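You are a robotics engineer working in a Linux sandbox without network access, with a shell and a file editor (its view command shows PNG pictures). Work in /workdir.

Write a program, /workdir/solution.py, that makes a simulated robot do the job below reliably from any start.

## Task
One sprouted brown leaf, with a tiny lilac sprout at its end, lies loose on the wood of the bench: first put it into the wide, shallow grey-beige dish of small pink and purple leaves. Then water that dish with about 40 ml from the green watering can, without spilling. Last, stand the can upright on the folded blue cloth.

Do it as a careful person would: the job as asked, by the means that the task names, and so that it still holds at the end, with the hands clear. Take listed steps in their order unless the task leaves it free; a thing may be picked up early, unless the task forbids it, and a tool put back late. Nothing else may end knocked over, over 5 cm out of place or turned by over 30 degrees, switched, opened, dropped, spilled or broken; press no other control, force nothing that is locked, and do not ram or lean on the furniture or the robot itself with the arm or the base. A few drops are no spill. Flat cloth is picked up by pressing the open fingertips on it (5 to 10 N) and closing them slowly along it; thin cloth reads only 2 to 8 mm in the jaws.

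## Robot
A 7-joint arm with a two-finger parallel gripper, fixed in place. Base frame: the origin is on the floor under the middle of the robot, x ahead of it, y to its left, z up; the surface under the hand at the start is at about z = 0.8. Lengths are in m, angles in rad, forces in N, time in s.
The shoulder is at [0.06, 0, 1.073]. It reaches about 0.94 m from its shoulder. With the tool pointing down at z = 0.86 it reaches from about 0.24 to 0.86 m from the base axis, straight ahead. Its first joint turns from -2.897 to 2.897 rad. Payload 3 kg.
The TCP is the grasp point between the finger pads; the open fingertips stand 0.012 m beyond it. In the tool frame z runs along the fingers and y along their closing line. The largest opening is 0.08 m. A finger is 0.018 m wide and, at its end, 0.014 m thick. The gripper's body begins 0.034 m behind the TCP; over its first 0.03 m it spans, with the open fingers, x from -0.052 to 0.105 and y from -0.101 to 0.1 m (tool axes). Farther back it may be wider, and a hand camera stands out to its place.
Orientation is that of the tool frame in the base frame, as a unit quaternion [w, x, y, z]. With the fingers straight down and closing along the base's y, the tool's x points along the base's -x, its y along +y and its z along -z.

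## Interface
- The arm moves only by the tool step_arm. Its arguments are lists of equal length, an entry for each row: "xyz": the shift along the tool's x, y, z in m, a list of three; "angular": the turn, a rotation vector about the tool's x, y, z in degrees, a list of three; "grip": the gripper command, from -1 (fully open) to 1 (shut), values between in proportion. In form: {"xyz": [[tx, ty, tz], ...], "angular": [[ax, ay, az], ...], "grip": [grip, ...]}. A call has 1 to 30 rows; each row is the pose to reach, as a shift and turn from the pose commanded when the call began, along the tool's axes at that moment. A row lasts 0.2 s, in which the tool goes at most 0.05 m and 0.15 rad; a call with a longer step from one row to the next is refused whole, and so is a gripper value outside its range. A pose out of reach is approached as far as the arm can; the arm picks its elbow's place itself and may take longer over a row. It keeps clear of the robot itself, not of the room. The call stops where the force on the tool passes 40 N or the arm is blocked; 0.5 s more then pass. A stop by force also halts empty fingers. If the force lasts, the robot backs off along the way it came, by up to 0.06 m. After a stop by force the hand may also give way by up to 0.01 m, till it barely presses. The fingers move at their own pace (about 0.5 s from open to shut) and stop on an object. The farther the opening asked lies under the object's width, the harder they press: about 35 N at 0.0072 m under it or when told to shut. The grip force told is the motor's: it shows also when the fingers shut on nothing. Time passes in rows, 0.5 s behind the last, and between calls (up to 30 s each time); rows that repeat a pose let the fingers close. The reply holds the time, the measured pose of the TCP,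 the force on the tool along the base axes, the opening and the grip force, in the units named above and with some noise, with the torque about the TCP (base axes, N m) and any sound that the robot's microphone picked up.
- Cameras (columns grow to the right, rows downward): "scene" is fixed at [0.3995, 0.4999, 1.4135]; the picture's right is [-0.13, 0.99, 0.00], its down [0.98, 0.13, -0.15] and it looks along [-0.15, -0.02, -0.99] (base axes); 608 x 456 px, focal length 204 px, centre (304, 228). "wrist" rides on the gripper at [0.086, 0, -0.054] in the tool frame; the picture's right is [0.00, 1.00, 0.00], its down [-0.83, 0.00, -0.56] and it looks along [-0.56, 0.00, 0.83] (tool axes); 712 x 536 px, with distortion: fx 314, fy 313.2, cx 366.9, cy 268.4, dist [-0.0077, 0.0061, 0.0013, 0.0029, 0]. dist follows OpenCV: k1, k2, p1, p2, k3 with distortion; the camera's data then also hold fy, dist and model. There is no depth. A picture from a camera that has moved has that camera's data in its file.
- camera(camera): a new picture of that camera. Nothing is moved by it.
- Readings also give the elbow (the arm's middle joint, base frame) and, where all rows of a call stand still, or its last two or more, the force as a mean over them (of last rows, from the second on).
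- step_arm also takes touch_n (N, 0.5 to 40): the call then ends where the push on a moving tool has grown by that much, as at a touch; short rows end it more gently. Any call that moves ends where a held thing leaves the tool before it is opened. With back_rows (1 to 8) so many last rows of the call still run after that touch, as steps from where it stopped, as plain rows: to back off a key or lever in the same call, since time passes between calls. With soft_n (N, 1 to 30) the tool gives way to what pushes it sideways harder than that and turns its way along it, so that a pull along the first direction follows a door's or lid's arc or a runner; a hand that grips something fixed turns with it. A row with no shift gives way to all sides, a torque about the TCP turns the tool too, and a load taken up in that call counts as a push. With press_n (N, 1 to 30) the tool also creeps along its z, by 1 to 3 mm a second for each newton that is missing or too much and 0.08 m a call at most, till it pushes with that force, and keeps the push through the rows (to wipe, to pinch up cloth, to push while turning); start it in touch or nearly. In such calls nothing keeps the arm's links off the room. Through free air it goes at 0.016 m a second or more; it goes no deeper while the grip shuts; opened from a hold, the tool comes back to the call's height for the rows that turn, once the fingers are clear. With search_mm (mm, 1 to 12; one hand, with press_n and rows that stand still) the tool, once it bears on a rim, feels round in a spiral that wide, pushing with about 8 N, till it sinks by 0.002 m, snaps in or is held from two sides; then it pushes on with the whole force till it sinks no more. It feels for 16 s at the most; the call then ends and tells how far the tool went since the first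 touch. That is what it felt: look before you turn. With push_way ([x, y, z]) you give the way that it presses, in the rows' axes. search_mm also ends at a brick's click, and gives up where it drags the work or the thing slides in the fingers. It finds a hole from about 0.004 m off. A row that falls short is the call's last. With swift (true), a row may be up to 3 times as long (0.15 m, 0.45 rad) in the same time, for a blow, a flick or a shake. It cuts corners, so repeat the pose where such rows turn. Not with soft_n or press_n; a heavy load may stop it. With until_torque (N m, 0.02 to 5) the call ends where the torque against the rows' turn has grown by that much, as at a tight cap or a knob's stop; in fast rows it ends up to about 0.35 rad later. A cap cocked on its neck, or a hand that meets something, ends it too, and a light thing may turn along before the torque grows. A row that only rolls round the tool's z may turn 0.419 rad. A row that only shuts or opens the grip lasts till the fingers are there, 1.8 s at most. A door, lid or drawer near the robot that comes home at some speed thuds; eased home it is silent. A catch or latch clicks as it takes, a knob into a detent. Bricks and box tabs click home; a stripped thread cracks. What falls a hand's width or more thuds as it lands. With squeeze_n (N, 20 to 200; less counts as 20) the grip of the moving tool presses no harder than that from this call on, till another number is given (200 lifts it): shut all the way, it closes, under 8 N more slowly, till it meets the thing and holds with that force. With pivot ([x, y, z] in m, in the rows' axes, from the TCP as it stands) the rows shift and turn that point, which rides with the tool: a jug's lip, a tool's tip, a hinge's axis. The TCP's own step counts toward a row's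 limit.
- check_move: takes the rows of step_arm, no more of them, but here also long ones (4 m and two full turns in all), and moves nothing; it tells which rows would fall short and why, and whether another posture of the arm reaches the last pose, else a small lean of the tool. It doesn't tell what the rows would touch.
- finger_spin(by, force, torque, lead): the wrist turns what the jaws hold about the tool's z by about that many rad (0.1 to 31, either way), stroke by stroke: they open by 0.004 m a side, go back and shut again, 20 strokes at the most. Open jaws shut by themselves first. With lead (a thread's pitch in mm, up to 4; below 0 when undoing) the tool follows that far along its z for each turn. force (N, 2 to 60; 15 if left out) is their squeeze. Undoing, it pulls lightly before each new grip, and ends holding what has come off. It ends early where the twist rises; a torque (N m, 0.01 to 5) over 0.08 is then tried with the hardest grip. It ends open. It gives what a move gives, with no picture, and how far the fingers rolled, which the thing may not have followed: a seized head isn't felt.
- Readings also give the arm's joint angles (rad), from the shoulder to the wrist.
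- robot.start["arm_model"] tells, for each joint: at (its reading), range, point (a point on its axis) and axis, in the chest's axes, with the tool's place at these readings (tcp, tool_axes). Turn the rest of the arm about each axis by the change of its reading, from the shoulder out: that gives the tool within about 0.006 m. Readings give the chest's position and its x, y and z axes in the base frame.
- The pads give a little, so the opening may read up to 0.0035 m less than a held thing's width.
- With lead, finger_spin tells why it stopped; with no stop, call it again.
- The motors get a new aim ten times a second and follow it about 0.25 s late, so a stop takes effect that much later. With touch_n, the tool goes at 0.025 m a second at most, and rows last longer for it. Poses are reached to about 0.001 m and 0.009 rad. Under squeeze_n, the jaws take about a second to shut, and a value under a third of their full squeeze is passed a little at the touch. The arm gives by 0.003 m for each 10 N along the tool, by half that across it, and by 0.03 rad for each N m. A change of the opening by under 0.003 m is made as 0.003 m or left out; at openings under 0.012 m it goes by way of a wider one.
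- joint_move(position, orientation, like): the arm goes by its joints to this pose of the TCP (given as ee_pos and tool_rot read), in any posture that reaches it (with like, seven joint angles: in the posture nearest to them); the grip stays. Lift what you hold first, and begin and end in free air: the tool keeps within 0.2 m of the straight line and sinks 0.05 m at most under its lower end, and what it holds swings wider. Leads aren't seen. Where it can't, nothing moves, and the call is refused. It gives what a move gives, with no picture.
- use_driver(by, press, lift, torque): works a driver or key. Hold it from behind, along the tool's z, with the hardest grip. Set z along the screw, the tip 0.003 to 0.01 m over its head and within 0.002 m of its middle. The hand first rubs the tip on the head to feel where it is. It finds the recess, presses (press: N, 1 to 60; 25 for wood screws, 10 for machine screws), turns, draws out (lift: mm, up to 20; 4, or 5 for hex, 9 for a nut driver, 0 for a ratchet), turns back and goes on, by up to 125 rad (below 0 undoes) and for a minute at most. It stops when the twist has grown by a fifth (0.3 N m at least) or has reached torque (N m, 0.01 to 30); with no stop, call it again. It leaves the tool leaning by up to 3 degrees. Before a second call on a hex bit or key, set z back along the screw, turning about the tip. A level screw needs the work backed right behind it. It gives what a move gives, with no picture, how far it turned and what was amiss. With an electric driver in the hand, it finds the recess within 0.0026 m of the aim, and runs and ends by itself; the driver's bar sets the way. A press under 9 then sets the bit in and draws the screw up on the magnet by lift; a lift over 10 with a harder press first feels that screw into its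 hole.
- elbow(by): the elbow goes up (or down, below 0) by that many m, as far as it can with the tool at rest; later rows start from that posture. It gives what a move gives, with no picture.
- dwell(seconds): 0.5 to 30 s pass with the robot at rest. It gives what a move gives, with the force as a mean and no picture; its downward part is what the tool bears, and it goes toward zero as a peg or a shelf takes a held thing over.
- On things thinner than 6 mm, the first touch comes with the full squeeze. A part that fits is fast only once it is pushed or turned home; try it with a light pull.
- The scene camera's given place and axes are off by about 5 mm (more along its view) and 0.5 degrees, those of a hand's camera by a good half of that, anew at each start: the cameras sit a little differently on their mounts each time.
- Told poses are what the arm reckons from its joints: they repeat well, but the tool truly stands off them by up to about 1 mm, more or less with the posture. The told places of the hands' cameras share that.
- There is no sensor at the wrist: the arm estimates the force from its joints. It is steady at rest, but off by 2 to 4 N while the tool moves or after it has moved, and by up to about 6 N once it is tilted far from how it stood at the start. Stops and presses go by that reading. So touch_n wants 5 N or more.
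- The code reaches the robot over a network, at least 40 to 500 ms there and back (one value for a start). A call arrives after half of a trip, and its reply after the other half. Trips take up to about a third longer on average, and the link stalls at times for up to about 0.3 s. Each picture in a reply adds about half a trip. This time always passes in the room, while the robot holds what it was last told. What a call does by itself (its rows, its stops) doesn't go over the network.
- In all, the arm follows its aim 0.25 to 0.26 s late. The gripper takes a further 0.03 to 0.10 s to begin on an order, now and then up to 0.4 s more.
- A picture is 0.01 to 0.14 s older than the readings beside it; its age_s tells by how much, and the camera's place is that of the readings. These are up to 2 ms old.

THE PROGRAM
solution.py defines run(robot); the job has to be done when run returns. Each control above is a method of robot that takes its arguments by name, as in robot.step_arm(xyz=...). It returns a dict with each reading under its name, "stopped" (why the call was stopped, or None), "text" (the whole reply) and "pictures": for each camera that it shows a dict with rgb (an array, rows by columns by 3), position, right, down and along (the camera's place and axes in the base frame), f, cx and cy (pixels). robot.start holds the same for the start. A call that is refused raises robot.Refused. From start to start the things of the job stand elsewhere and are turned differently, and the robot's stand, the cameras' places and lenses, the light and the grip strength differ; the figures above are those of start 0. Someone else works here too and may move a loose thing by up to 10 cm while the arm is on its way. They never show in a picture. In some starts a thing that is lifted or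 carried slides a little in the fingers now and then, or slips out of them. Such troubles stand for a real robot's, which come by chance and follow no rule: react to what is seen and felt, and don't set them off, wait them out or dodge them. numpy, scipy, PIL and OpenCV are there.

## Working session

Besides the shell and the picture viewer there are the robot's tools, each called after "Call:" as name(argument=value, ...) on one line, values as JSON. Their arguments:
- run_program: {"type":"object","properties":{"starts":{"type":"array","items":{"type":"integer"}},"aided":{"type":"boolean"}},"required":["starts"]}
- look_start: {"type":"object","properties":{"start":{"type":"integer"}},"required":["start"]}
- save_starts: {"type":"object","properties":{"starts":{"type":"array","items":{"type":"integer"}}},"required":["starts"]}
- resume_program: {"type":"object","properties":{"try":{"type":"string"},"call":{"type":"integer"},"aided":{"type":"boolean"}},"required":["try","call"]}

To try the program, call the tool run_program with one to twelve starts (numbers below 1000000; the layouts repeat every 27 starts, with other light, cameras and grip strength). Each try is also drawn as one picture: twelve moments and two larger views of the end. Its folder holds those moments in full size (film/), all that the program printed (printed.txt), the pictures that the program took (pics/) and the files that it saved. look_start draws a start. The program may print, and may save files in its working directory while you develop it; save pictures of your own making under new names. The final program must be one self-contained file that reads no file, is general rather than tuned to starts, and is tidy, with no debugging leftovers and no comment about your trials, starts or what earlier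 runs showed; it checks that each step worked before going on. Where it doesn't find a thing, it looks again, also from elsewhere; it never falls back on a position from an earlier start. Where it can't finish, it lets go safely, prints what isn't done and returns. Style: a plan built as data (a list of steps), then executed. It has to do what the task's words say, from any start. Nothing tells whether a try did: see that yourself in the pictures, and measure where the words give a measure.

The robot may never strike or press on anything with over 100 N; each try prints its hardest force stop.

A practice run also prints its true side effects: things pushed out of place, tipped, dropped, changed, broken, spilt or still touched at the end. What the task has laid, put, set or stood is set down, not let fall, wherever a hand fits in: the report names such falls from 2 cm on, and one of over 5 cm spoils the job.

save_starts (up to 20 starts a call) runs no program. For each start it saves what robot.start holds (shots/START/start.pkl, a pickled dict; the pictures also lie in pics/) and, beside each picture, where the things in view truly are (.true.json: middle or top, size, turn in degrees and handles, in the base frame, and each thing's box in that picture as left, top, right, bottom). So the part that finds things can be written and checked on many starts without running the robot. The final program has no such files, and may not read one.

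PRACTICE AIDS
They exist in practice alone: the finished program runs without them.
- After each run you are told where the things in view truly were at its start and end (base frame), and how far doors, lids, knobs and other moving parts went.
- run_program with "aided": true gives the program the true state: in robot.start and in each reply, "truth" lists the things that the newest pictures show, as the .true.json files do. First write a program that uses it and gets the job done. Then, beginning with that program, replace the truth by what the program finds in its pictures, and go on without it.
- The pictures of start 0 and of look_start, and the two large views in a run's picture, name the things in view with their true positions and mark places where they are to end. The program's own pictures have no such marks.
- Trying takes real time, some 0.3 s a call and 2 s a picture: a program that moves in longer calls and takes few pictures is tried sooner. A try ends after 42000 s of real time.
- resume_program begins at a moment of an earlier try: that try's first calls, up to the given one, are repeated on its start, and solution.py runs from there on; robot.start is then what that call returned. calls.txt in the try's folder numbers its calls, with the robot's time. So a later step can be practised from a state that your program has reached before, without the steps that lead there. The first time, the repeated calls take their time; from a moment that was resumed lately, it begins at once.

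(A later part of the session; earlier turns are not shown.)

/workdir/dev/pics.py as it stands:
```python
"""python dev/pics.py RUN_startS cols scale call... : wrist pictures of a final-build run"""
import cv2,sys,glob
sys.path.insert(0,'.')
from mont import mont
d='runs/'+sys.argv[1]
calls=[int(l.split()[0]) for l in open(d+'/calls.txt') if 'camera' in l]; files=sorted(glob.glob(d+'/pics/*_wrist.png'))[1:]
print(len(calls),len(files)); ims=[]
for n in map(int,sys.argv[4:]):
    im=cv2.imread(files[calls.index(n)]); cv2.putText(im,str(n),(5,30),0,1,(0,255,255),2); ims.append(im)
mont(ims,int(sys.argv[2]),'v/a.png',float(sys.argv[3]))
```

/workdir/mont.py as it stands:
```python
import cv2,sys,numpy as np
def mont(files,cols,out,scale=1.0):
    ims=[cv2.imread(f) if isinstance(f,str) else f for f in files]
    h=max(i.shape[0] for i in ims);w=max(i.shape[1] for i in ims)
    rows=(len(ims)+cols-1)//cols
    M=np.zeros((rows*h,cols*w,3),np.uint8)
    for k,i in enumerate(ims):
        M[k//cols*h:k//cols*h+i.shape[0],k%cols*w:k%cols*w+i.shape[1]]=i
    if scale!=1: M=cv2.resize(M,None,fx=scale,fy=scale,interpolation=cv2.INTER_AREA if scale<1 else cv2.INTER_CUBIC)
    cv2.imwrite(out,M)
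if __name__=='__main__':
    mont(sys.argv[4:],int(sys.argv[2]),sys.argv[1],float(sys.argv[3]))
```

```bash
cd /workdir && sed -n 1000,1514p solution.py
```

```text
        if self.held == "can":
            view.clear &= ~grown(Can.mask(view, view.tool @ inverse(self.grip)), 8)
        elif self.held == "leaf":
            view.clear &= ~view.cover([apply(view.tool, HELD_LEAF)])
        self.room.add(view)
        return view

    def find(self, name, views, middle, reach):
        """Tells whether the thing is seen within reach of a point, and notes its place."""
        if name == "leaf":
            place = find_leaf(views, middle, reach, self.places["dish"]) if "dish" in self.places else None
        else:
            place = {"dish": find_dish, "can": find_can, "cloth": find_cloth}[name](views, middle, reach)
        standing = name == "can" and place is not None and not leans(place)
        if standing and abs(self.room.surface(place) - place[2, 3]) > 0.001:
            place = Can.fit(views, upright(place, self.room.surface(place)))
        if place is not None:
            self.room.note(name, place)
        return place is not None

    def search(self, *names):
        """Looks over the bench till the places of these things are known. Tells whether they are."""
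        def missing():
            return [name for name in names if name not in self.places]

        def promise(way):
            known = [self.arm.pose, *self.places.values()]
            return sum(abs(way * DEG - bearing(pose[:3, 3] - self.room.foot)) for pose in known)

        if missing() and self.held == "can":
            self.park_can()
        for distance, height, lean, ways in SURVEY:
            views, ways = [], list(ways)
            while ways and missing():
                way = min(ways, key=promise)
                ways.remove(way)
                self.travel(self.room.from_polar(way * DEG, distance, height, way * DEG, 0, lean * DEG))
                views.append(self.view())
                for name in missing():
                    self.find(name, views, self.room.foot, 1.05)
        return not missing()

    def locate(self, *names):
        if not self.search(*names):
            raise Trouble(f"no {' and no '.join(name for name in names if name not in self.places)} is to be seen")

    def vantages(self, name):
        """Tool poses that give a good view of a thing, and the cost of each."""
        place = self.places[name]
        if self.held == "can":
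            spot = shift([*place[:2, 3], BENCH + 0.275])
            return options(lambda way, side: self.carrying(spot @ turn(UP, way * DEG) @ shift([0.06, side, 0])),
                           lambda way, side: 0, range(0, 360, 15), (-0.21, 0.21))
        target = apply(place, [0.04, 0, 0.1] if name == "can" else [0, 0, 0])
        out = bearing(target - self.room.foot)

        def look(side, dip):
            way = heading(out + side * DEG)
            along = way * math.cos(dip * DEG) - UP * math.sin(dip * DEG)
            return shift(target - 0.36 * along) @ axes(along, UP) @ inverse(SIGHT_LINE)

        return options(look, lambda side, dip: abs(side) / 100 + abs(dip - 62) / 30,
                       (0, -35, 35, -70, 70), (45, 58, 70, 85))

    def look_at(self, name):
        """Finds a thing anew from nearby, as it may have been moved; from other sides too if need be."""
        self.locate(name)
        poses, costs = self.vantages(name)
        tried = []
        for pose in poses[self.room.ranked(poses[:, None], costs, self.grip)]:
            if len(tried) < 3 and all(gap(pose, other)[0] > 0.1 for other in tried):
                tried.append(pose)
                self.travel(pose)
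                if self.hang is not None:
                    self.gauge()
                view = self.view()
                if self.find(name, [view], self.places[name][:3, 3], 0.16):
                    return view
        del self.places[name]
        raise Trouble(f"the {name} isn't where it was")

    # Taking and letting go

    def grips_in_reach(self, hold):
        paths = hold.paths(self.places[hold.thing])
        return hold.grips[self.room.ranked(paths, hold.costs + 100 * self.room.meets_dish(paths[:, 1]), None)]

    def grip_for(self, hold):
        """One of the three best grips in reach: after each loss, the next."""
        grips = self.grips_in_reach(hold)[:3]
        if not len(grips):
            raise Trouble(f"the {hold.thing} is out of reach")
        return grips[self.losses[hold.thing] % len(grips)]

    def sight(self, name):
        """Tells whether the thing under the hand still lies as it was noted, and notes how it lies."""
        place, views = self.places[name], [self.view()]
        if name == "leaf":
            seen = find_leaf(views, place[:3, 3], 0.16, self.places["dish"])
        else:
            seen = Can.fit(views, place)
        if seen is None:
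            self.look_at(name)
            return False
        self.room.note(name, seen)
        distance, angle = gap(place, seen)
        return distance < 0.012 and angle < (0.35 if name == "leaf" else 0.07)

    def take(self, hold, shut):
        """Sights a thing from just above, grips it and lifts it."""
        name = hold.thing
        for _ in range(5):
            grip = self.grip_for(hold)
            self.travel(self.places[name] @ grip @ HOVER)
            if self.sight(name):
                break
        else:
            raise Trouble(f"the {name} isn't seen clearly")
        place = self.places[name]
        self.move([place @ grip @ shift(-0.04 * UP), place @ grip], speed=0.05, touch_n=12)
        shut()
        self.held, self.stood = name, False
        self.grip = grip if name == "can" else None
        self.hang = inverse(grip) if hold is POURING_HOLD else None
        self.check_hold()
        self.move([upright(place, place[2, 3]) @ step @ grip for step in hold.lift], speed=0.05, spin=0.2)

    def holding(self):
        """Tells whether the jaws press on a thing of the right width. A light touch is read again."""
        narrowest, widest = WIDTHS.get(self.held, (0, 0))
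        for _ in range(4):
            if not narrowest < self.arm.width < widest or self.arm.squeeze > 0.35:
                break
            self.arm.rest(0.5)
        return narrowest < self.arm.width < widest and self.arm.squeeze > 0.35

    def check_hold(self):
        if self.held and not self.holding():
            raise Trouble(f"the {self.held} isn't in the fingers")

    def let_go(self, opening=Arm.OPENING):
        """Opens the fingers and draws them clear."""
        self.arm.jaws(opening, rows=4)
        low = self.arm.pose
        before = self.arm.view() if self.held == "can" else None
        self.held = self.grip = self.hang = None
        self.arm.follow([low @ HOVER], speed=0.08)
        if before is not None:
            self.unhook(before, self.arm.view())
        if opening < Arm.OPENING:
            self.arm.jaws(Arm.OPENING)

    def unhook(self, before, after):
        """A can that looks hardly smaller from above hangs on a finger: lowers it and draws that finger out."""
        if after.green.mean() > max(0.75 * before.green.mean(), 0.07):
            side = (np.nonzero(after.green)[1].mean() - after.centre[0]) / after.focal[0]
            self.arm.follow([raised(before.tool, -0.04)], speed=0.02, touch_n=16)
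            low = raised(self.arm.pose, 0.004)
            aside = low @ shift(np.clip(0.25 * side, -0.055, 0.055) * Y_AXIS)
            self.arm.follow([low, aside, aside @ HOVER @ shift(-0.02 * UP)], speed=0.03)

    def recover(self):
        """After a trouble: keeps what is still held, with the can off the brink, or else frees the hand."""
        if self.holding():
            if self.hang is not None:
                self.let_hang()
            return
        if self.held:
            self.losses[self.held] += 1
            under = self.arm.pose if self.grip is None else self.can_pose()
            self.places[self.held] = upright(under, self.room.surface(under))
        self.let_go()

    def put_away(self):
        """Sets down whatever is still held."""
        if self.held == "can":
            self.park_can()
        elif self.held == "leaf":
            home = self.places["leaf"] @ self.grip_for(LEAF_HOLD)
            self.travel(home @ HOVER)
            self.arm.follow([raised(home, 0.003)], speed=0.03, touch_n=6)
            self.let_go()

    # The leaf

    def look_into_dish(self):
        self.dish_before = self.look_at("dish")

    def pinch_leaf(self):
        for width in (0.051, 0.0478):
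            self.arm.jaws(width, rows=1)
            self.arm.rest(1.0)
            if self.arm.squeeze > 0.6:
                return

    def push_leaf(self):
        """Pushes the leaf away from the dish with one of the open fingers."""
        def stroke(way, aside, length):
            start = self.places["leaf"] @ turn(UP, way * DEG) @ shift(aside * X_AXIS) @ tips_at(0.002, 0)
            end = start @ shift(length * Y_AXIS)
            return [start @ HOVER, start, end, end @ HOVER]

        paths, costs = options(stroke, lambda way, aside, length: 100 * abs(aside),
                               range(0, 360, 10), (0, -0.01, 0.01), (-0.11, 0.11))
        costs += [20 * max(0.3 - apart(end, self.places["dish"]), 0) for end in paths[:, 2]]
        path = paths[self.room.best(paths, costs + 100 * self.room.meets_dish(paths[:, 1]), None)]
        self.travel(path[0])
        self.move(path[1:3], speed=0.05, touch_n=12)
        self.move(path[3:], speed=0.08)
        self.look_at("leaf")

    def free_leaf(self):
        """Makes room for the fingers where the leaf lies close by the dish or the can."""
        if self.held == "can":
            self.park_can()
        if self.held or len(self.grips_in_reach(LEAF_HOLD)):
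            return
        self.look_at("leaf")
        if apart(self.places["leaf"], self.places["dish"]) < DISH_RADIUS + 0.07:
            self.push_leaf()
        else:
            self.move_can()

    def pick_leaf(self):
        if self.held != "leaf":
            self.take(LEAF_HOLD, self.pinch_leaf)

    def bring_leaf_to_dish(self):
        """Carries the leaf, low over the rim, to above its place. Gives the tool's pose at that place."""
        dish = self.places["dish"]
        out = upright(dish, 0) @ turn(UP, bearing(dish[:3, 3] - self.room.foot))
        goals, costs = options(
            lambda short, pitch, yaw: (out @ shift([-short, 0, 0]) @ tips_at(DISH_LEAVES + 0.003, pitch * DEG)
                                       @ turn(UP, yaw)),
            lambda short, pitch, yaw: 20 * short + pitch / 30,
            (0, 0.02, 0.04, 0.06), (0, 7, 14, 21, 28), (0, math.pi))
        goal = goals[self.room.best(np.stack([raised(goals, 0.034), goals, goals @ HOVER], 1), costs, None)]
        self.travel(raised(goal, 0.034))
        return goal

    def lay_leaf(self):
        goal = self.bring_leaf_to_dish()
        if not unmoved(self.dish_before, self.view(), self.places["dish"]):
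            self.look_into_dish()
            goal = self.bring_leaf_to_dish()
        self.move([goal], slack=0.012, speed=0.03, touch_n=8)
        self.places["leaf"] = upright(self.arm.pose, BENCH)
        self.let_go(self.arm.width + 0.016)

    def leaf_in_dish(self):
        known = self.held != "leaf" and {"leaf", "dish"} <= self.places.keys()
        return known and apart(self.places["leaf"], self.places["dish"]) < DISH_RADIUS

    def check_leaf(self):
        """The dish shows something new where the leaf was let go, or else no leaf is left on the bench."""
        if not self.leaf_in_dish():
            raise Trouble("the leaf isn't in the dish")
        self.travel(self.dish_before.tool)
        if changed(self.dish_before, self.view(), self.places["dish"], self.places["leaf"]) < 0.4:
            del self.places["leaf"]
            if self.search("leaf"):
                raise Trouble("the leaf lies beside the dish")

    # The can

    def can_pose(self):
        return self.arm.pose @ inverse(self.grip)

    def droop(self):
        return 0 if self.hang is None else DROOP

    def carrying(self, handle, tilt=None):
        """The tool's pose that has the can's handle at an upright pose, with the can tilted about it."""
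        return handle @ turn(Y_AXIS, self.droop() if tilt is None else tilt) @ shift(-Can.HOLD) @ self.grip

    def move_can(self):
        if self.held != "can":
            self.look_at("can")
            self.take(CARRYING_HOLD, lambda: self.arm.jaws(0, rows=6, squeeze_n=20))
        self.park_can()

    def take_can(self):
        """Takes the can afresh, so that the gauge sees into it; first stands it well if it isn't."""
        if self.held != "can":
            self.look_at("can")
        if self.held == "can" or leans(self.places["can"]) or not len(self.grips_in_reach(POURING_HOLD)):
            self.move_can()
            self.look_at("can")
        self.take(POURING_HOLD, lambda: self.arm.jaws(0, rows=6, squeeze_n=200))
        self.let_hang()

    def hold_can(self):
        if self.hang is None:
            self.take_can()

    def gauge(self):
        """Notes how the can hangs now and how full it is. Gives its tilt, and whether the water was seen."""
        for _ in range(3):
            reading = Gauge.read(self.arm.view(), self.arm.pose @ self.hang, self.volume)
            if reading is not None:
                break
            self.arm.rest(1.0)
        else:
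            raise Trouble("the can doesn't hang as it should")
        self.hang = inverse(self.arm.pose) @ reading.pose
        self.grip = handle_grip(apply(inverse(self.hang), -BITE * UP) * [1, 0, 1], self.pitch())
        self.volume = reading.volume or self.volume
        return tilt_of(reading.pose), reading.volume is not None

    def pitch(self):
        """How far the hand is pitched against the can that hangs in it."""
        return math.atan2(self.hang[2, 0], -self.hang[2, 2])

    def tip(self, angle, point=Can.HOLD, lift=0.0):
        """Tips the can's spout down by an angle, about a point of the can."""
        start = raised(self.can_pose(), lift)
        self.move([start @ about(point, turn(Y_AXIS, share * angle)) @ self.grip for share in (0, 0.3, 0.6, 1)],
                  spin=0.2)

    def tip_on(self, angle):
        """Tips on by a few degrees at most, as the can may swing ahead in the jaws."""
        if self.pitch() < 8 * DEG:
            raise Trouble("the can doesn't tip with the hand")
        self.tip(min(angle, 5 * DEG))

    def let_hang(self):
        """Brings the can to the tilt in which it hardly twists in the jaws."""
        can = self.can_pose()
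        lack = self.room.surface(can) + 0.225 - apply(can, Can.HOLD)[2]
        if lack > 0:
            self.move([raised(self.arm.pose, lack)], speed=0.05)
        for _ in range(8):
            short = DROOP - self.gauge()[0]
            if short < 2 * DEG:
                break
            self.tip_on(short)
        self.tip(min(short, 0))

    def water_left(self):
        """Millilitres in the can at rest, as a mean of several readings."""
        volumes = []
        for _ in range(4):
            self.arm.rest(0.8)
            if self.gauge()[1]:
                volumes.append(self.volume)
        if len(volumes) < 3:
            raise Trouble("the water in the can isn't seen")
        return np.median(volumes)

    def pouring_place(self):
        """The tool's pose for pouring, and one farther on, from which the camera sees into the dish."""
        dish = self.places["dish"]
        out = upright(dish, BENCH + 0.25) @ turn(UP, bearing(dish[:3, 3] - self.room.foot))
        handles, costs = options(lambda way, short: out @ turn(UP, way * DEG) @ shift([-0.172 - short, 0, 0]),
                                 lambda way, short: abs(way) / 60 + 15 * short,
                                 range(-50, 31, 10), (0.01, 0.025, 0.04, 0.055))
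        steepest = Water.onset(max(self.volume - DOSE, 5)) + 3 * DEG
        paths = np.stack([self.carrying(handles), self.carrying(handles @ shift(0.07 * X_AXIS)),
                          self.carrying(handles, steepest)], 1)
        return paths[self.room.best(paths, costs, self.grip), :2]

    def bring_can_to_dish(self):
        for _ in range(2):
            before = self.look_at("dish")
            place, farther = self.pouring_place()
            self.travel(farther)
            if unmoved(before, self.view(), self.places["dish"]):
                break
        self.travel(place)

    def tip_to_brink(self):
        """Tips the can till the water stands just under the spout's lip, and measures it there."""
        for _ in range(12):
            self.arm.rest(0.8)
            tilt, seen = self.gauge()
            short = Water.onset(self.volume if seen else self.water_left()) - 2.5 * DEG - tilt
            if short < 0.7 * DEG:
                self.volume = self.water_left()
                self.full = self.full or self.volume
                return
            self.tip_on(short)
        raise Trouble("the can doesn't tip with the hand")

    def trickle(self):
        """Tips on in small steps, each time till the flow ends, and back once the dose is out."""
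        goal, volumes, waited = self.full - DOSE, [self.volume] * 2, 3
        for _ in range(150):
            tilt, seen = self.gauge()
            volumes.append(self.volume)
            flow = max(volumes[-3] - volumes[-1], 0) / 2
            if self.volume - 0.6 * flow < goal + 2.5 or not seen or tilt > Water.onset(max(goal, 5)) + 3 * DEG:
                break
            if waited >= 3 and flow < 0.6:
                step = np.clip((self.volume - goal) / 45, 0.15, 0.7) * DEG
                self.tip_on(max(step, Water.onset(self.volume) - 2 * DEG - tilt))
                waited = 0
            self.arm.rest(0.6)
            waited += 1
        self.tip(-4 * DEG)

    def pour(self):
        """Lets out the dose, measures it with the water at rest, and tops it up if it is short."""
        for _ in range(2):
            self.trickle()
            self.poured = self.full - self.water_left()
            if self.poured > 0.9 * DOSE:
                break
        self.let_hang()

    def check_water(self):
        if self.poured < 0.85 * DOSE:
            raise Trouble("the dish hasn't got its water")
        print(f"Poured {self.poured:.0f} ml.")

    def set_down(self, goals, costs):
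        """Stands the can at the best of these poses, toe first and by touch, and lets go."""
        leaning, standing = goals @ about(Can.TOE, turn(Y_AXIS, self.droop())) @ self.grip, goals @ self.grip
        paths = np.stack([raised(leaning, 0.03), leaning, standing, standing @ HOVER], 1)
        self.travel(paths[self.room.best(paths, costs, self.grip), 0])
        level = goals[0, 2, 3]

        def clearance():
            return apply(self.can_pose(), Can.SKIN)[:, 2].min() - level

        for _ in range(6):
            self.arm.follow([raised(self.arm.pose, -clearance() - 0.008)], speed=0.012, touch_n=7)
            self.check_hold()
            tilt = 0 if self.hang is None else self.gauge()[0]
            if abs(tilt) > 2.5 * DEG:
                self.tip(-tilt, point=np.sign(tilt) * Can.TOE, lift=0.003)
            elif clearance() < 0.012:
                break
        if clearance() > 0.02:
            raise Trouble("the can doesn't get down onto its place")
        self.room.note("can", upright(self.can_pose(), level))
        self.let_go()
        self.stood = True

    def park_can(self):
        """Stands the can on bare wood, where it can be taken for pouring."""
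        spots, here = self.room.free_spots(), self.can_pose()
        if not len(spots):
            spots = self.places["can"][None, :3, 3]
        goals, costs = options(lambda spot, way: shift(spot) @ turn(UP, way * DEG),
                               lambda spot, way: (3 * math.dist(spot, spots.mean(0))
                                                  + 0.1 * abs(wrap(way * DEG - bearing(here[:3, 0])))),
                               spots, range(0, 360, 30))
        if "leaf" in self.places and not self.leaf_in_dish():
            to_leaf = (inverse(goals) @ self.places["leaf"])[:, None, :2, 3] - Can.CORE[:, :2]
            costs += 50 * np.maximum(0.17 - np.linalg.norm(to_leaf, axis=2).min(1), 0)
        self.set_down(goals, costs + self.room.rate(POURING_HOLD.paths(goals[:, None])[:, 0], POURING_HOLD.grips[0]))

    def stand_can(self):
        self.look_at("cloth")
        self.set_down(*options(lambda way: self.places["cloth"] @ turn(UP, way * DEG) @ shift([-0.008, 0, 0]),
                               lambda way: 0, range(0, 360, 10)))

    def check_can(self):
        if not self.stood or "can" not in self.places:
            raise Trouble("the can hasn't been set down on the cloth")
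        view = self.look_at("can")
        if leans(self.places["can"]) or not on_cloth(view, self.places["can"]):
            raise Trouble("the can doesn't stand in the middle of the cloth")


# --------------------------------------------------------------------- the plan

@dataclass(frozen=True)
class Step:
    aim: str
    things: tuple
    actions: tuple
    check: Callable
    tries: int = 8


PLAN = [
    Step("put the leaf into the dish", ("dish", "leaf"),
         (Job.look_into_dish, Job.free_leaf, Job.pick_leaf, Job.lay_leaf), Job.check_leaf),
    Step("water the dish", ("dish", "can"),
         (Job.take_can, Job.bring_can_to_dish, Job.tip_to_brink, Job.pour), Job.check_water),
    Step("stand the can on the cloth", ("can", "cloth"),
         (Job.hold_can, Job.stand_can), Job.check_can),
]


def attempt(robot, job, *actions):
    """Runs the actions in turn. Tells whether all of them worked."""
    try:
        for action in actions:
            action(job)
    except (Trouble, robot.Refused, ValueError) as trouble:    # the last: a fit that breaks down
        print(f"Trouble: {trouble}.")
        return False
    return True


def carry_out(robot, job, step):
    for _ in range(step.tries):
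        if not attempt(robot, job, methodcaller("locate", *step.things), *step.actions):
            attempt(robot, job, Job.recover)
        if attempt(robot, job, step.check):
            return True
    return False


def run(robot):
    job = Job(robot)
    attempt(robot, job, methodcaller("locate", *THINGS))
    for number, step in enumerate(PLAN):
        if not carry_out(robot, job, step):
            attempt(robot, job, Job.put_away)
            print("Not done: " + "; ".join(left.aim for left in PLAN[number:]) + ".")
            return
    print("Done.")
```

```bash
cd /workdir && python dev/pics.py 049_start121501 4 0.5 24 31 33 35 38 43 46 47 49 52 58 166 && cp v/a.png v/b.png && cat runs/049_start148523/printed.txt && sed -n 100,143p runs/049_start148523/calls.txt | tr '\n' ';'; echo; sed -n 18,56p runs/049_start126905/calls.txt | tr '\n' ';'
```

```text
75 75
Poured 43 ml.
Trouble: the can isn't in the fingers.
Trouble: the can hasn't been set down on the cloth.
Done.
100 151.9 s dwell;101 152.2 s camera;102 154.1 s dwell;103 154.3 s camera;104 156.1 s dwell;105 156.4 s camera;106 156.9 s camera;107 159.8 s step_arm;108 164.2 s step_arm;109 164.4 s camera;110 164.9 s camera;111 168.6 s step_arm;112 172.4 s step_arm;113 172.6 s camera;114 175.9 s step_arm;115 177.9 s step_arm;116 178.2 s camera;117 180.9 s step_arm;118 181.2 s camera;119 186.6 s step_arm;120 186.8 s camera;121 193.0 s step_arm;122 193.3 s camera;123 197.6 s step_arm;124 200.3 s step_arm;125 203.8 s step_arm;126 205.2 s step_arm;127 205.4 s camera;128 207.0 s step_arm;129 210.4 s step_arm;130 210.7 s camera;131 211.3 s camera;132 214.7 s step_arm;133 218.6 s step_arm;134 218.9 s camera;135 222.7 s step_arm;136 224.5 s step_arm;137 224.8 s camera;138 227.0 s step_arm;139 227.3 s camera;140 230.0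 s step_arm;141 230.2 s camera;142 235.4 s step_arm;143 235.7 s camera;
18 42.9 s camera;19 47.3 s step_arm;20 47.7 s camera;21 51.0 s step_arm;22 51.4 s camera;23 55.1 s step_arm;24 55.5 s camera;25 60.0 s step_arm;26 63.9 s step_arm;27 66.4 s step_arm;28 69.9 s step_arm;29 72.2 s step_arm;30 72.7 s camera;31 75.6 s step_arm;32 75.9 s camera;33 78.7 s step_arm;34 79.0 s camera;35 86.6 s step_arm;36 87.0 s camera;37 91.4 s step_arm;38 94.0 s step_arm;39 97.7 s step_arm;40 99.2 s step_arm;41 99.6 s camera;42 101.3 s step_arm;43 105.1 s step_arm;44 105.5 s camera;45 106.3 s camera;46 111.0 s step_arm;47 111.5 s camera;48 115.0 s step_arm;49 116.7 s dwell;50 117.1 s camera;51 119.8 s step_arm;52 121.5 s dwell;53 121.8 s camera;54 124.5 s step_arm;55 126.2 s dwell;56 126.5 s camera;
```

View /workdir/v/b.png

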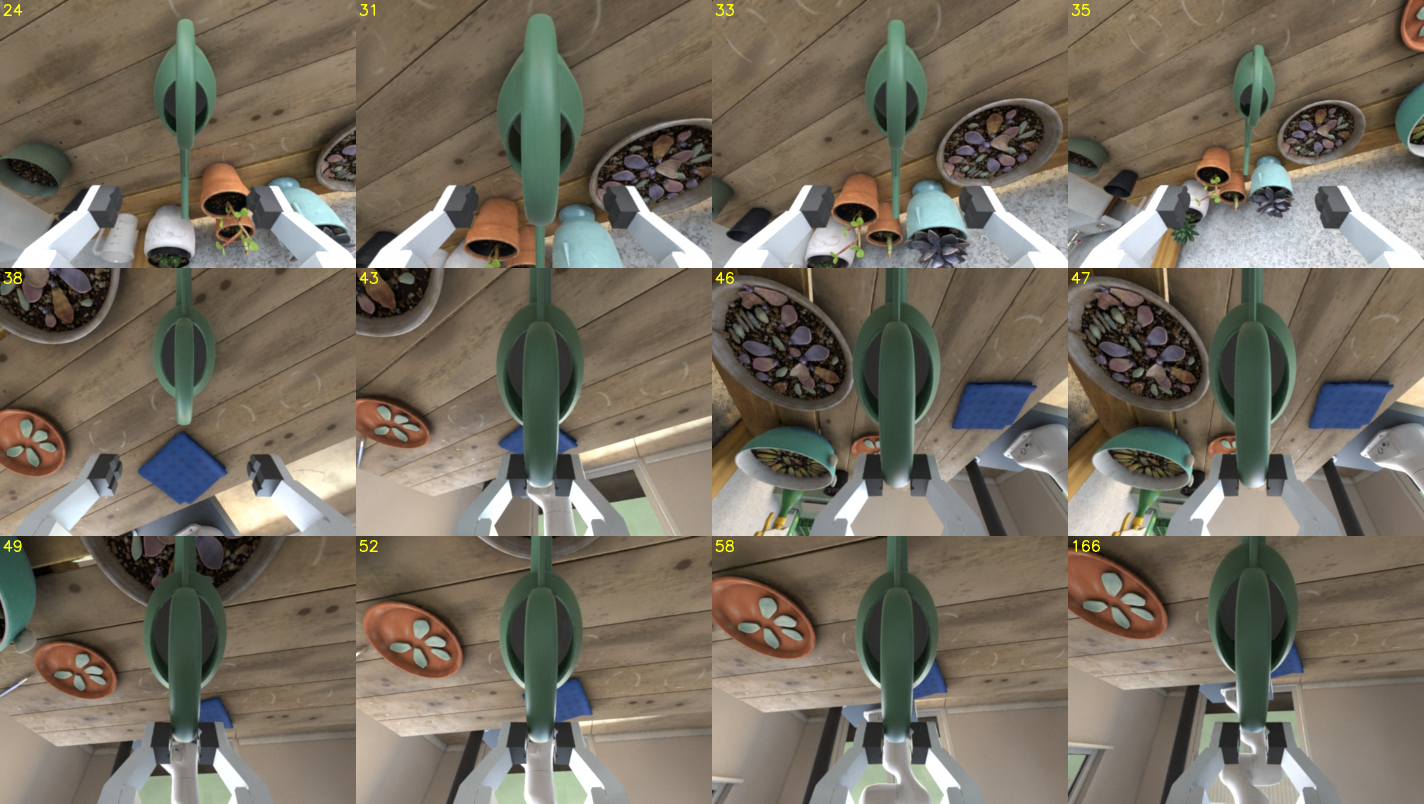

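```bash
cd /workdir && cat runs/049_start121501/pics/215_wrist.json 2>/dev/null | head -c 1200; echo; ls runs/049_start121501/pics | head -8; grep -n "^class \|^def " solution.py | sed -n 1,80p; sed -n '/^class View/,/^class /p' solution.py | head -80
```

```text
{"position": [0.1631, 0.2303, 1.2584], "right": [-0.9168, 0.3995, 0.0003], "down": [0.3534, 0.8107, 0.4668], "along": [0.1861, 0.428, -0.8844], "f": 314.0, "cx": 366.9, "cy": 268.4, "fy": 313.2, "dist": [-0.0077, 0.0061, 0.0013, 0.0029, 0], "model": "radial", "age_s": 0.033}
000_scene.json
000_scene.png
000_wrist.json
000_wrist.png
002_wrist.json
002_wrist.png
005_wrist.json
005_wrist.png
29:class Trouble(Exception):
35:def unit(v):
39:def wrap(angle):
43:def heading(angle):
47:def bearing(v):
51:def turn(axis, angle):
58:def shift(v):
64:def axes(z, x):
73:def inverse(pose):
77:def about(point, pose):
82:def apply(pose, points):
86:def rotvec(pose):
90:def nudge(six):
97:def gap(a, b):
103:def blend(a, b, s):
108:def apart(a, b):
113:def upright(pose, z):
118:def raised(pose, height):
122:def leans(pose):
126:def tilt_of(pose):
136:class Kinematics:
207:class Arm:
284:class View:
365:def pick(image, pixels):
372:def grown(mask, pixels):
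376:def mean_seen(values, axis=None, unseen=0.0):
382:def grid(middle, reach, step):
389:def circle(radius, count=24, z=0.0):
396:def body_rings(profile, count):
401:def tube_rings(spine, count):
410:def segments(rings):
415:def resampled(rows_mm, count, smooth=True):
421:class Can:
503:def find_can(views, middle, reach):
529:def find_dish(views, middle, reach):
552:def blobs(mask):
558:def find_cloth(views, middle, reach):
572:def on_cloth(view, can):
580:def find_leaf(views, middle, reach, dish):
609:def unmoved(before, after, dish):
617:def changed(before, after, dish, place):
629:class Water:
669:class Gauge:
747:class Room:
893:def outside(excess):
913:def tips_at(height, pitch):
919:def handle_grip(point, pitch, lean=0.0, yaw=math.pi):
924:def options(make, cost, *values):
931:class Hold:
962:class Job:
1468:class Step:
1486:def attempt(robot, job, *actions):
1497:def carry_out(robot, job, step):
1506:def run(robot):
class View:
    """A wrist picture with its camera, and its colours measured against the wood's."""

    def __init__(self, picture, tool, opening):
        self.pose = shift(picture["position"]) @ axes(picture["along"], np.array(picture["right"]))
        self.tool = tool
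        self.focal = np.array([picture["f"], picture.get("fy", picture["f"])])
        self.centre = np.array([picture["cx"], picture["cy"]])
        self.lens = np.array(picture.get("dist", np.zeros(5)), float)
        self.rgb = cv2.GaussianBlur(np.asarray(picture["rgb"], np.float32), (0, 0), 0.6)
        self.size = self.rgb.shape[:2]
        self.clear = ~self.gripper(opening)
        red, green, blue = np.log(self.rgb + 4).transpose(2, 0, 1)
        greener, bluer = green - red, blue - green
        brown = self.clear & (abs(greener + 0.17) < 0.15) & (abs(bluer + 0.22) < 0.17)
        brown = brown if brown.sum() > 1000 else self.clear
        self.greener = greener - np.median(greener[brown])
        self.bluer = bluer - np.median(bluer[brown])
        self.lighter = green - np.median(green[brown])

    def project(self, points):
        local = apply(inverse(self.pose), points)
        depth = np.maximum(local[..., 2], 1e-3)
        x, y = np.clip(local[..., 0] / depth, -3, 3), np.clip(local[..., 1] / depth, -3, 3)
        k1, k2, p1, p2, k3 = self.lens
        r2 = x * x + y * y
        near = np.minimum(r2, 2.5)
        gain = 1 + near * (k1 + near * (k2 + near * k3))
        bent = np.stack([x * gain + 2 * p1 * x * y + p2 * (r2 + 2 * x * x),
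                         y * gain + p1 * (r2 + 2 * y * y) + 2 * p2 * x * y], -1)
        return bent * self.focal + self.centre

    def rays(self, pixels):
        flat = (np.asarray(pixels, float).reshape(-1, 1, 2) - self.centre) / self.focal
        flat = cv2.undistortPoints(flat, np.eye(3), self.lens)[:, 0]
        return np.column_stack([flat, np.ones(len(flat))]) @ self.pose[:3, :3].T

    def at_height(self, pixels, z):
        """Where the pixels' rays meet the level z."""
        rays, eye = self.rays(pixels), self.pose[:3, 3]
        return eye + rays * ((z - eye[2]) / np.minimum(rays[:, 2:], -1e-3))

    def sample(self, image, points):
        """The image at these points of the room; NaN where they aren't in view."""
        return pick(np.where(self.clear, image, np.nan), self.project(points))

    def cover(self, hulls):
        """Mask of the pixels covered by convex bodies, each given by its corners."""
        mask = np.zeros(self.size, np.uint8)
        for corners in self.project(hulls):
            cv2.fillConvexPoly(mask, cv2.convexHull(np.round(corners * 16).astype(np.int32)), 1, shift=4)
        return mask > 0

    def gripper(self, opening):
        """Mask of the robot's own fingers and hand."""
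        sections = [(0.014, 0.012, -0.004, 0.017), (-0.012, 0.014, -0.004, 0.022), (-0.040, 0.018, 0.003, 0.040)]
        fingers = [[[sx * x, side * (opening / 2 + y), z] for z, x, *ys in pair for y in ys for sx in (-1, 1)]
                   for pair in zip(sections, sections[1:]) for side in (-1, 1)]
        mask = self.cover(apply(self.tool, np.array(fingers)))
        mask[int(0.92 * self.size[0]):] = True
        return mask

    @property
    def wood(self):
        """Bare wood or floor, with knots and gaps closed over."""
        plain = (abs(self.greener) < 0.13) & (self.bluer > -0.33) & (self.bluer < 0.14) & (self.lighter > -0.8)
        return cv2.medianBlur(plain.astype(np.uint8), 9) > 0

    @property
    def green(self):
        return (self.greener > 0.26) & (self.bluer > -0.22) & (self.bluer < 0.14)

    @property
    def blue(self):
        return (self.greener > 0.3) & (self.bluer > 0.45)

    @property
    def lilac(self):
        return (self.bluer - self.greener > 0.24) & (self.bluer > 0.2) & (self.greener < 0.25) & (self.lighter > -0.6)
```

```bash
cd /workdir && sed -n '/^class Water/,/^class Arm/p' solution.py | head -230
```

```text
class Water:
    """The water in the can."""

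    WALL = np.array([0.0644, 0.0439])
    FLOOR = 0.0024
    LIP = np.array([0.187, 0.0, 0.167])

    @classmethod
    def volume(cls, pose, level):
        """Millilitres in a can in this pose, filled to this height in the room."""
        z = np.linspace(cls.FLOOR, 0.11, 110)
        a, b = (np.interp(z, Can.BODY[:, 0], half - half[2]) + wall for half, wall in zip(Can.BODY.T[1:], cls.WALL))
        slope = np.maximum(np.hypot(a * pose[2, 0], b * pose[2, 1]), 1e-3)
        cut = np.clip((level - pose[2, 3] - z * pose[2, 2]) / slope, -1, 1)
        return 1e6 * np.trapezoid(a * b * (math.pi / 2 + np.arcsin(cut) + cut * np.sqrt(1 - cut * cut)), z)

    @classmethod
    def level(cls, pose, volume):
        return brentq(lambda level: cls.volume(pose, level) - volume, pose[2, 3] - 0.1, pose[2, 3] + 0.2)

    @classmethod
    def onset(cls, volume):
        """The tilt at which this much water reaches the spout's lip."""
        def excess(tilt):
            pose = turn(Y_AXIS, tilt)
            return volume - cls.volume(pose, apply(pose, cls.LIP)[2])
        return brentq(excess, 0, 80 * DEG)

    @classmethod
    def edge(cls, pose, level, ring):
        """Points of the water's edge on the wall and floor, and the way out of the water at each."""
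        points = ring * [*cls.WALL, 0]
        points[:, 2] = (level - apply(pose, points)[:, 2]) / pose[2, 2]
        dry = np.maximum(cls.FLOOR - points[:, 2:], 0)
        uphill = pose[2, :3] * [1, 1, 0]
        points += dry * (UP - uphill * pose[2, 2] / (uphill @ uphill + 1e-9))
        outward = np.where(dry > 0, uphill, ring / [*cls.WALL, 1])
        return points, outward / np.linalg.norm(outward, axis=1, keepdims=True)


class Gauge:
    """Reads how the can hangs and how full it is, from the edges of its neck, its shoulder and the water."""

    RING = circle(1, 120)
    NECK = RING * [0.0386, 0.02745, 0] + [0.00045, 0, 0.1172]
    SHOULDER = body_rings(resampled(1000 * Can.BODY[11:18] + [0, -0.5, 1.07], 24, smooth=False), 120)
    CHANNELS = [[1, -2, 1], [-0.7, 1.4, -0.7], [1, -1.3, 1]]
    PLAY = np.array([0.003, 0.003, 0.003, 0.05, 0.1, 0.03])

    def __init__(self, view, pose, volume):
        self.view = view
        self.first = pose, Water.level(pose, volume) - pose[2, 3]
        change = np.zeros(7)
        for reach in (12, 6, 3, 3):
            self.trace(change, reach)
            change = least_squares(lambda c: np.r_[self.misses(c)[self.found], c], change,
                                   loss="cauchy", f_scale=max(reach / 4, 0.75), max_nfev=10).x
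        self.pose, level = self.state(change)
        _, shoulder, water = np.split(self.found & (abs(self.misses(change)) < 1), 3)
        self.fits = shoulder.sum() > 0.85 * max(np.split(self.shown, 3)[1].sum(), 20)
        self.volume = Water.volume(self.pose, level) if water.sum() >= 12 else None

    def state(self, change):
        """The can's pose, turned about its handle, and the water's level."""
        pose, depth = self.first
        pose = pose @ about(Can.HOLD, nudge(change[:6] * self.PLAY))
        return pose, pose[2, 3] + depth + 0.02 * change[6]

    def edges(self, change):
        """Points of the three edges in the room, and points just outside them."""
        pose, level = self.state(change)
        water, outward = Water.edge(pose, level, self.RING)
        points = np.vstack([self.NECK, self.shoulder, water])
        return apply(pose, points), apply(pose, points + 0.001 * np.vstack([self.RING, self.RING, outward]))

    def trace(self, change, reach):
        """Seeks each edge within reach pixels across its expected line."""
        view, pose = self.view, self.state(change)[0]
        spread = view.project(apply(pose, self.SHOULDER)) - view.project(apply(pose, 0.085 * UP))
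        self.shoulder = self.SHOULDER[np.linalg.norm(spread, axis=2).argmax(0), np.arange(len(self.RING))]
        points, outside = self.edges(change)
        pixels = view.project(points)
        self.normals = view.project(outside) - pixels
        self.normals /= np.linalg.norm(self.normals, axis=1, keepdims=True)

        (neck, _, water), (neck_pixels, _, water_pixels) = np.split(points, 3), np.split(pixels, 3)
        handle = grown(view.cover(apply(pose, segments(Can.PARTS[1][8:]))), 4)
        self.shown = (pick(handle, pixels) < 0.5) & np.r_[
            pick(grown(~view.cover([water]), 3), neck_pixels) < 0.5,
            (self.RING[:, 0] > -0.2) & (abs(self.shoulder[:, 1]) > 0.02),
            pick(grown(~view.cover([neck]), 4), water_pixels) < 0.5]

        steps = np.arange(-reach - 1.5, reach + 1.51, 0.25)
        lines = np.split(pixels[:, None] + steps[:, None] * self.normals[:, None], 3)
        profiles = np.vstack([pick(view.rgb @ mix, part) for mix, part in zip(self.CHANNELS, lines)])
        falls = np.nan_to_num(profiles[:, :-12] - profiles[:, 12:])
        near_peak = abs(np.arange(falls.shape[1]) - falls.argmax(1)[:, None]) < 12
        weights = np.maximum(falls - falls.max(1, keepdims=True) / 2, 0) * near_peak + 1e-9
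        self.seen = pixels + (weights @ steps[6:-6] / weights.sum(1))[:, None] * self.normals
        self.found = self.shown & (falls.max(1) > 5)

    def misses(self, change):
        return ((self.view.project(self.edges(change)[0]) - self.seen) * self.normals).sum(1)

    @classmethod
    def read(cls, view, pose, volume):
        """A settled reading of a can that may have swung in the jaws; None if its edges aren't found."""
        for swing in (0, 6, -6, 12, -12, 18, 24):
            reading = cls(view, pose @ about(Can.HOLD, turn(Y_AXIS, swing * DEG)), volume)
            if reading.fits:
                for _ in range(2):
                    reading = cls(view, reading.pose, reading.volume or volume)
                return reading
        return None


# -------------------------------------------------------------- room and routes

class Room:
    """What stands where, and which ways are open to the hand."""

    REACH, CELL = 1.2, 0.01
    TALL = BENCH + 0.2    # taken as the height of everything that isn't seen to be bare wood
    POLE = np.array([-0.13, 0.16])
    HAND = np.array([[[-0.010, 0.040, -0.034], [0.010, 0.060, 0.012]],
                     [[-0.010, -0.060, -0.034], [0.010, -0.040, 0.012]],
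                     [[-0.052, -0.101, -0.064], [0.105, 0.101, -0.034]],
                     [[-0.060, -0.105, -0.140], [0.125, 0.105, -0.064]],
                     [[-0.070, -0.070, -0.300], [0.070, 0.070, -0.140]]])
    HAND_POINTS = HAND[:, :1] + np.diff(HAND, axis=1) * list(product((0, 0.5, 1), (0, 0.5, 1), (0, 1)))
    CAN_POINTS = Can.SKIN[np.linspace(0, len(Can.SKIN) - 1, 12 * 18).astype(int)].reshape(12, 18, 3)
    FOOTPRINTS = {"dish": DISH_RADIUS + 0.02, "cloth": 0.13, "can": 0.09, "leaf": 0.04}

    def __init__(self, arm):
        self.arm = arm
        self.foot = np.array([*arm.model.shoulder[:2], BENCH])
        self.cells = grid(self.foot, self.REACH, self.CELL)
        self.bare = np.zeros(self.cells.shape[:2], bool)
        self.places = {}
        self.on_bench = []

    def add(self, view):
        near = np.linalg.norm(self.cells - view.pose[:3, 3], axis=2) < 1.1
        self.bare |= near & (view.sample(view.wood, self.cells) > 0.9)

    def note(self, name, place):
        self.places[name] = place
        self.on_bench.extend(apply(place, circle(0.02, 4))[:, :2])
        self.bare |= np.linalg.norm((self.cells - place[:3, 3])[..., :2], axis=2) < self.FOOTPRINTS[name]

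    def surface(self, place):
        """The level on which a thing at this place stands."""
        cloth = self.places.get("cloth")
        return CLOTH_TOP if cloth is not None and abs(inverse(cloth) @ place)[:2, 3].max() < 0.088 else BENCH

    def overhang(self, points):
        """How far the points lie outside the part of the bench that the things found on it stake out."""
        sides = ConvexHull(self.on_bench).equations
        return np.maximum((points[..., :2] @ sides[:, :2].T + sides[:, 2]).max(-1), 0)

    def bare_around(self, points):
        """Level distance from the points to the nearest unknown thing; below 0 over it."""
        bare = cv2.medianBlur(self.bare.astype(np.uint8), 5) > 0
        field = self.CELL * (distance_transform_edt(bare) - distance_transform_edt(~bare))
        return np.nan_to_num(pick(field, ((points - self.cells[0, 0]) / self.CELL)[..., 1::-1]))

    def crowding(self, tools, grip):
        """By how much the hand, and a can held in this grip, come too near to things at these poses."""
        parts = self.HAND_POINTS if grip is None else np.vstack([self.HAND_POINTS,
                                                                 apply(inverse(grip), self.CAN_POINTS)])
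        points = np.einsum("nij,pkj->npki", tools[:, :3, :3], parts) + tools[:, None, None, :3, 3]
        posts = [(self.foot[:2], 0.12, 2.0, 0.035), (self.POLE, 0.04, 2.0, 0.035)]
        posts += [(self.places[name][:2, 3], radius, top, 0.022) for name, radius, top in
                  (("dish", DISH_RADIUS, DISH_RIM), ("cloth", 0.11, CLOTH_TOP)) if name in self.places]
        things = [(np.linalg.norm(points[..., :2] - middle, axis=-1) - radius, top, margin)
                  for middle, radius, top, margin in posts]
        total = 0
        for side, top, margin in things + [(self.bare_around(points), self.TALL, 0.035)]:
            gaps = outside(np.stack([side, points[..., 2] - top], -1)).min(2)
            total += np.maximum(margin - gaps, 0).sum(1)
        return total

    def gap_to_can(self, tools):
        """Distance between the hand at these poses and the standing can."""
        if "can" not in self.places:
            return np.ones(len(tools))
        skin = apply(self.places["can"], self.CAN_POINTS.reshape(-1, 3))
        skin = np.einsum("nji,nkj->nki", tools[:, :3, :3], skin - tools[:, None, :3, 3])[:, :, None]
        return outside(np.maximum(self.HAND[:, 0] - skin, skin - self.HAND[:, 1])).min((1, 2))

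    def meets_dish(self, tools):
        """Tells for each of these poses whether the hand would touch the dish."""
        if "dish" not in self.places:
            return np.zeros(len(tools), bool)
        points = np.array([apply(tool, self.HAND_POINTS.reshape(-1, 3)) for tool in tools])
        over = np.linalg.norm(points[..., :2] - self.places["dish"][:2, 3], axis=2) < DISH_RADIUS + 0.003
        return (over & (points[..., 2] < DISH_RIM + 0.003)).any(1)

    def rate(self, paths, grip, q=None):
        """Costs of tool paths (n x k poses), by crowding, a can off the bench and the joints; over 100: no way."""
        paths = np.asarray(paths)
        q = self.arm.model.postures(paths[:, 0]) if q is None else q
        margins = self.arm.model.margins(paths, q)
        tools, shape = paths.reshape(-1, 4, 4), paths.shape[:2]
        if grip is None:
            gaps, overhang = self.gap_to_can(tools).reshape(shape), 0
        else:
            gaps, overhang = np.ones(shape), self.overhang((paths @ inverse(grip))[..., :3, 3]).mean(1)
        crowding = self.crowding(tools, grip).reshape(shape) + 10 * np.maximum(0.02 - gaps, 0)
        return (20 * (crowding.max(1) + crowding.mean(1)) + 8 * overhang
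                + 0.1 * np.linalg.norm(q - self.arm.joints, axis=-1)
                + 4 * np.maximum(0.3 - margins, 0) + 100 * (margins < 0.1) + 100 * (margins < 0)
                + 100 * (gaps.min(1) < 0.008))

    def ranked(self, paths, costs, grip):
        """Indices of the paths that are in reach, the best first."""
        rates = self.rate(paths, grip) + costs
        return [k for k in np.argsort(rates) if rates[k] < 100]

    def best(self, paths, costs, grip):
        ranked = self.ranked(paths, costs, grip)
        if not ranked:
            raise Trouble("the place is out of reach")
        return ranked[0]

    def polar(self, pose):
        """Bearing, distance and height of a tool pose about the robot, then its yaw and its lean."""
        out = pose[:3, 3] - self.foot
        *_, z, w = Rotation.from_matrix((pose @ inverse(DOWN))[:3, :3]).as_quat()
        yaw = 2 * math.atan2(z, w)
```

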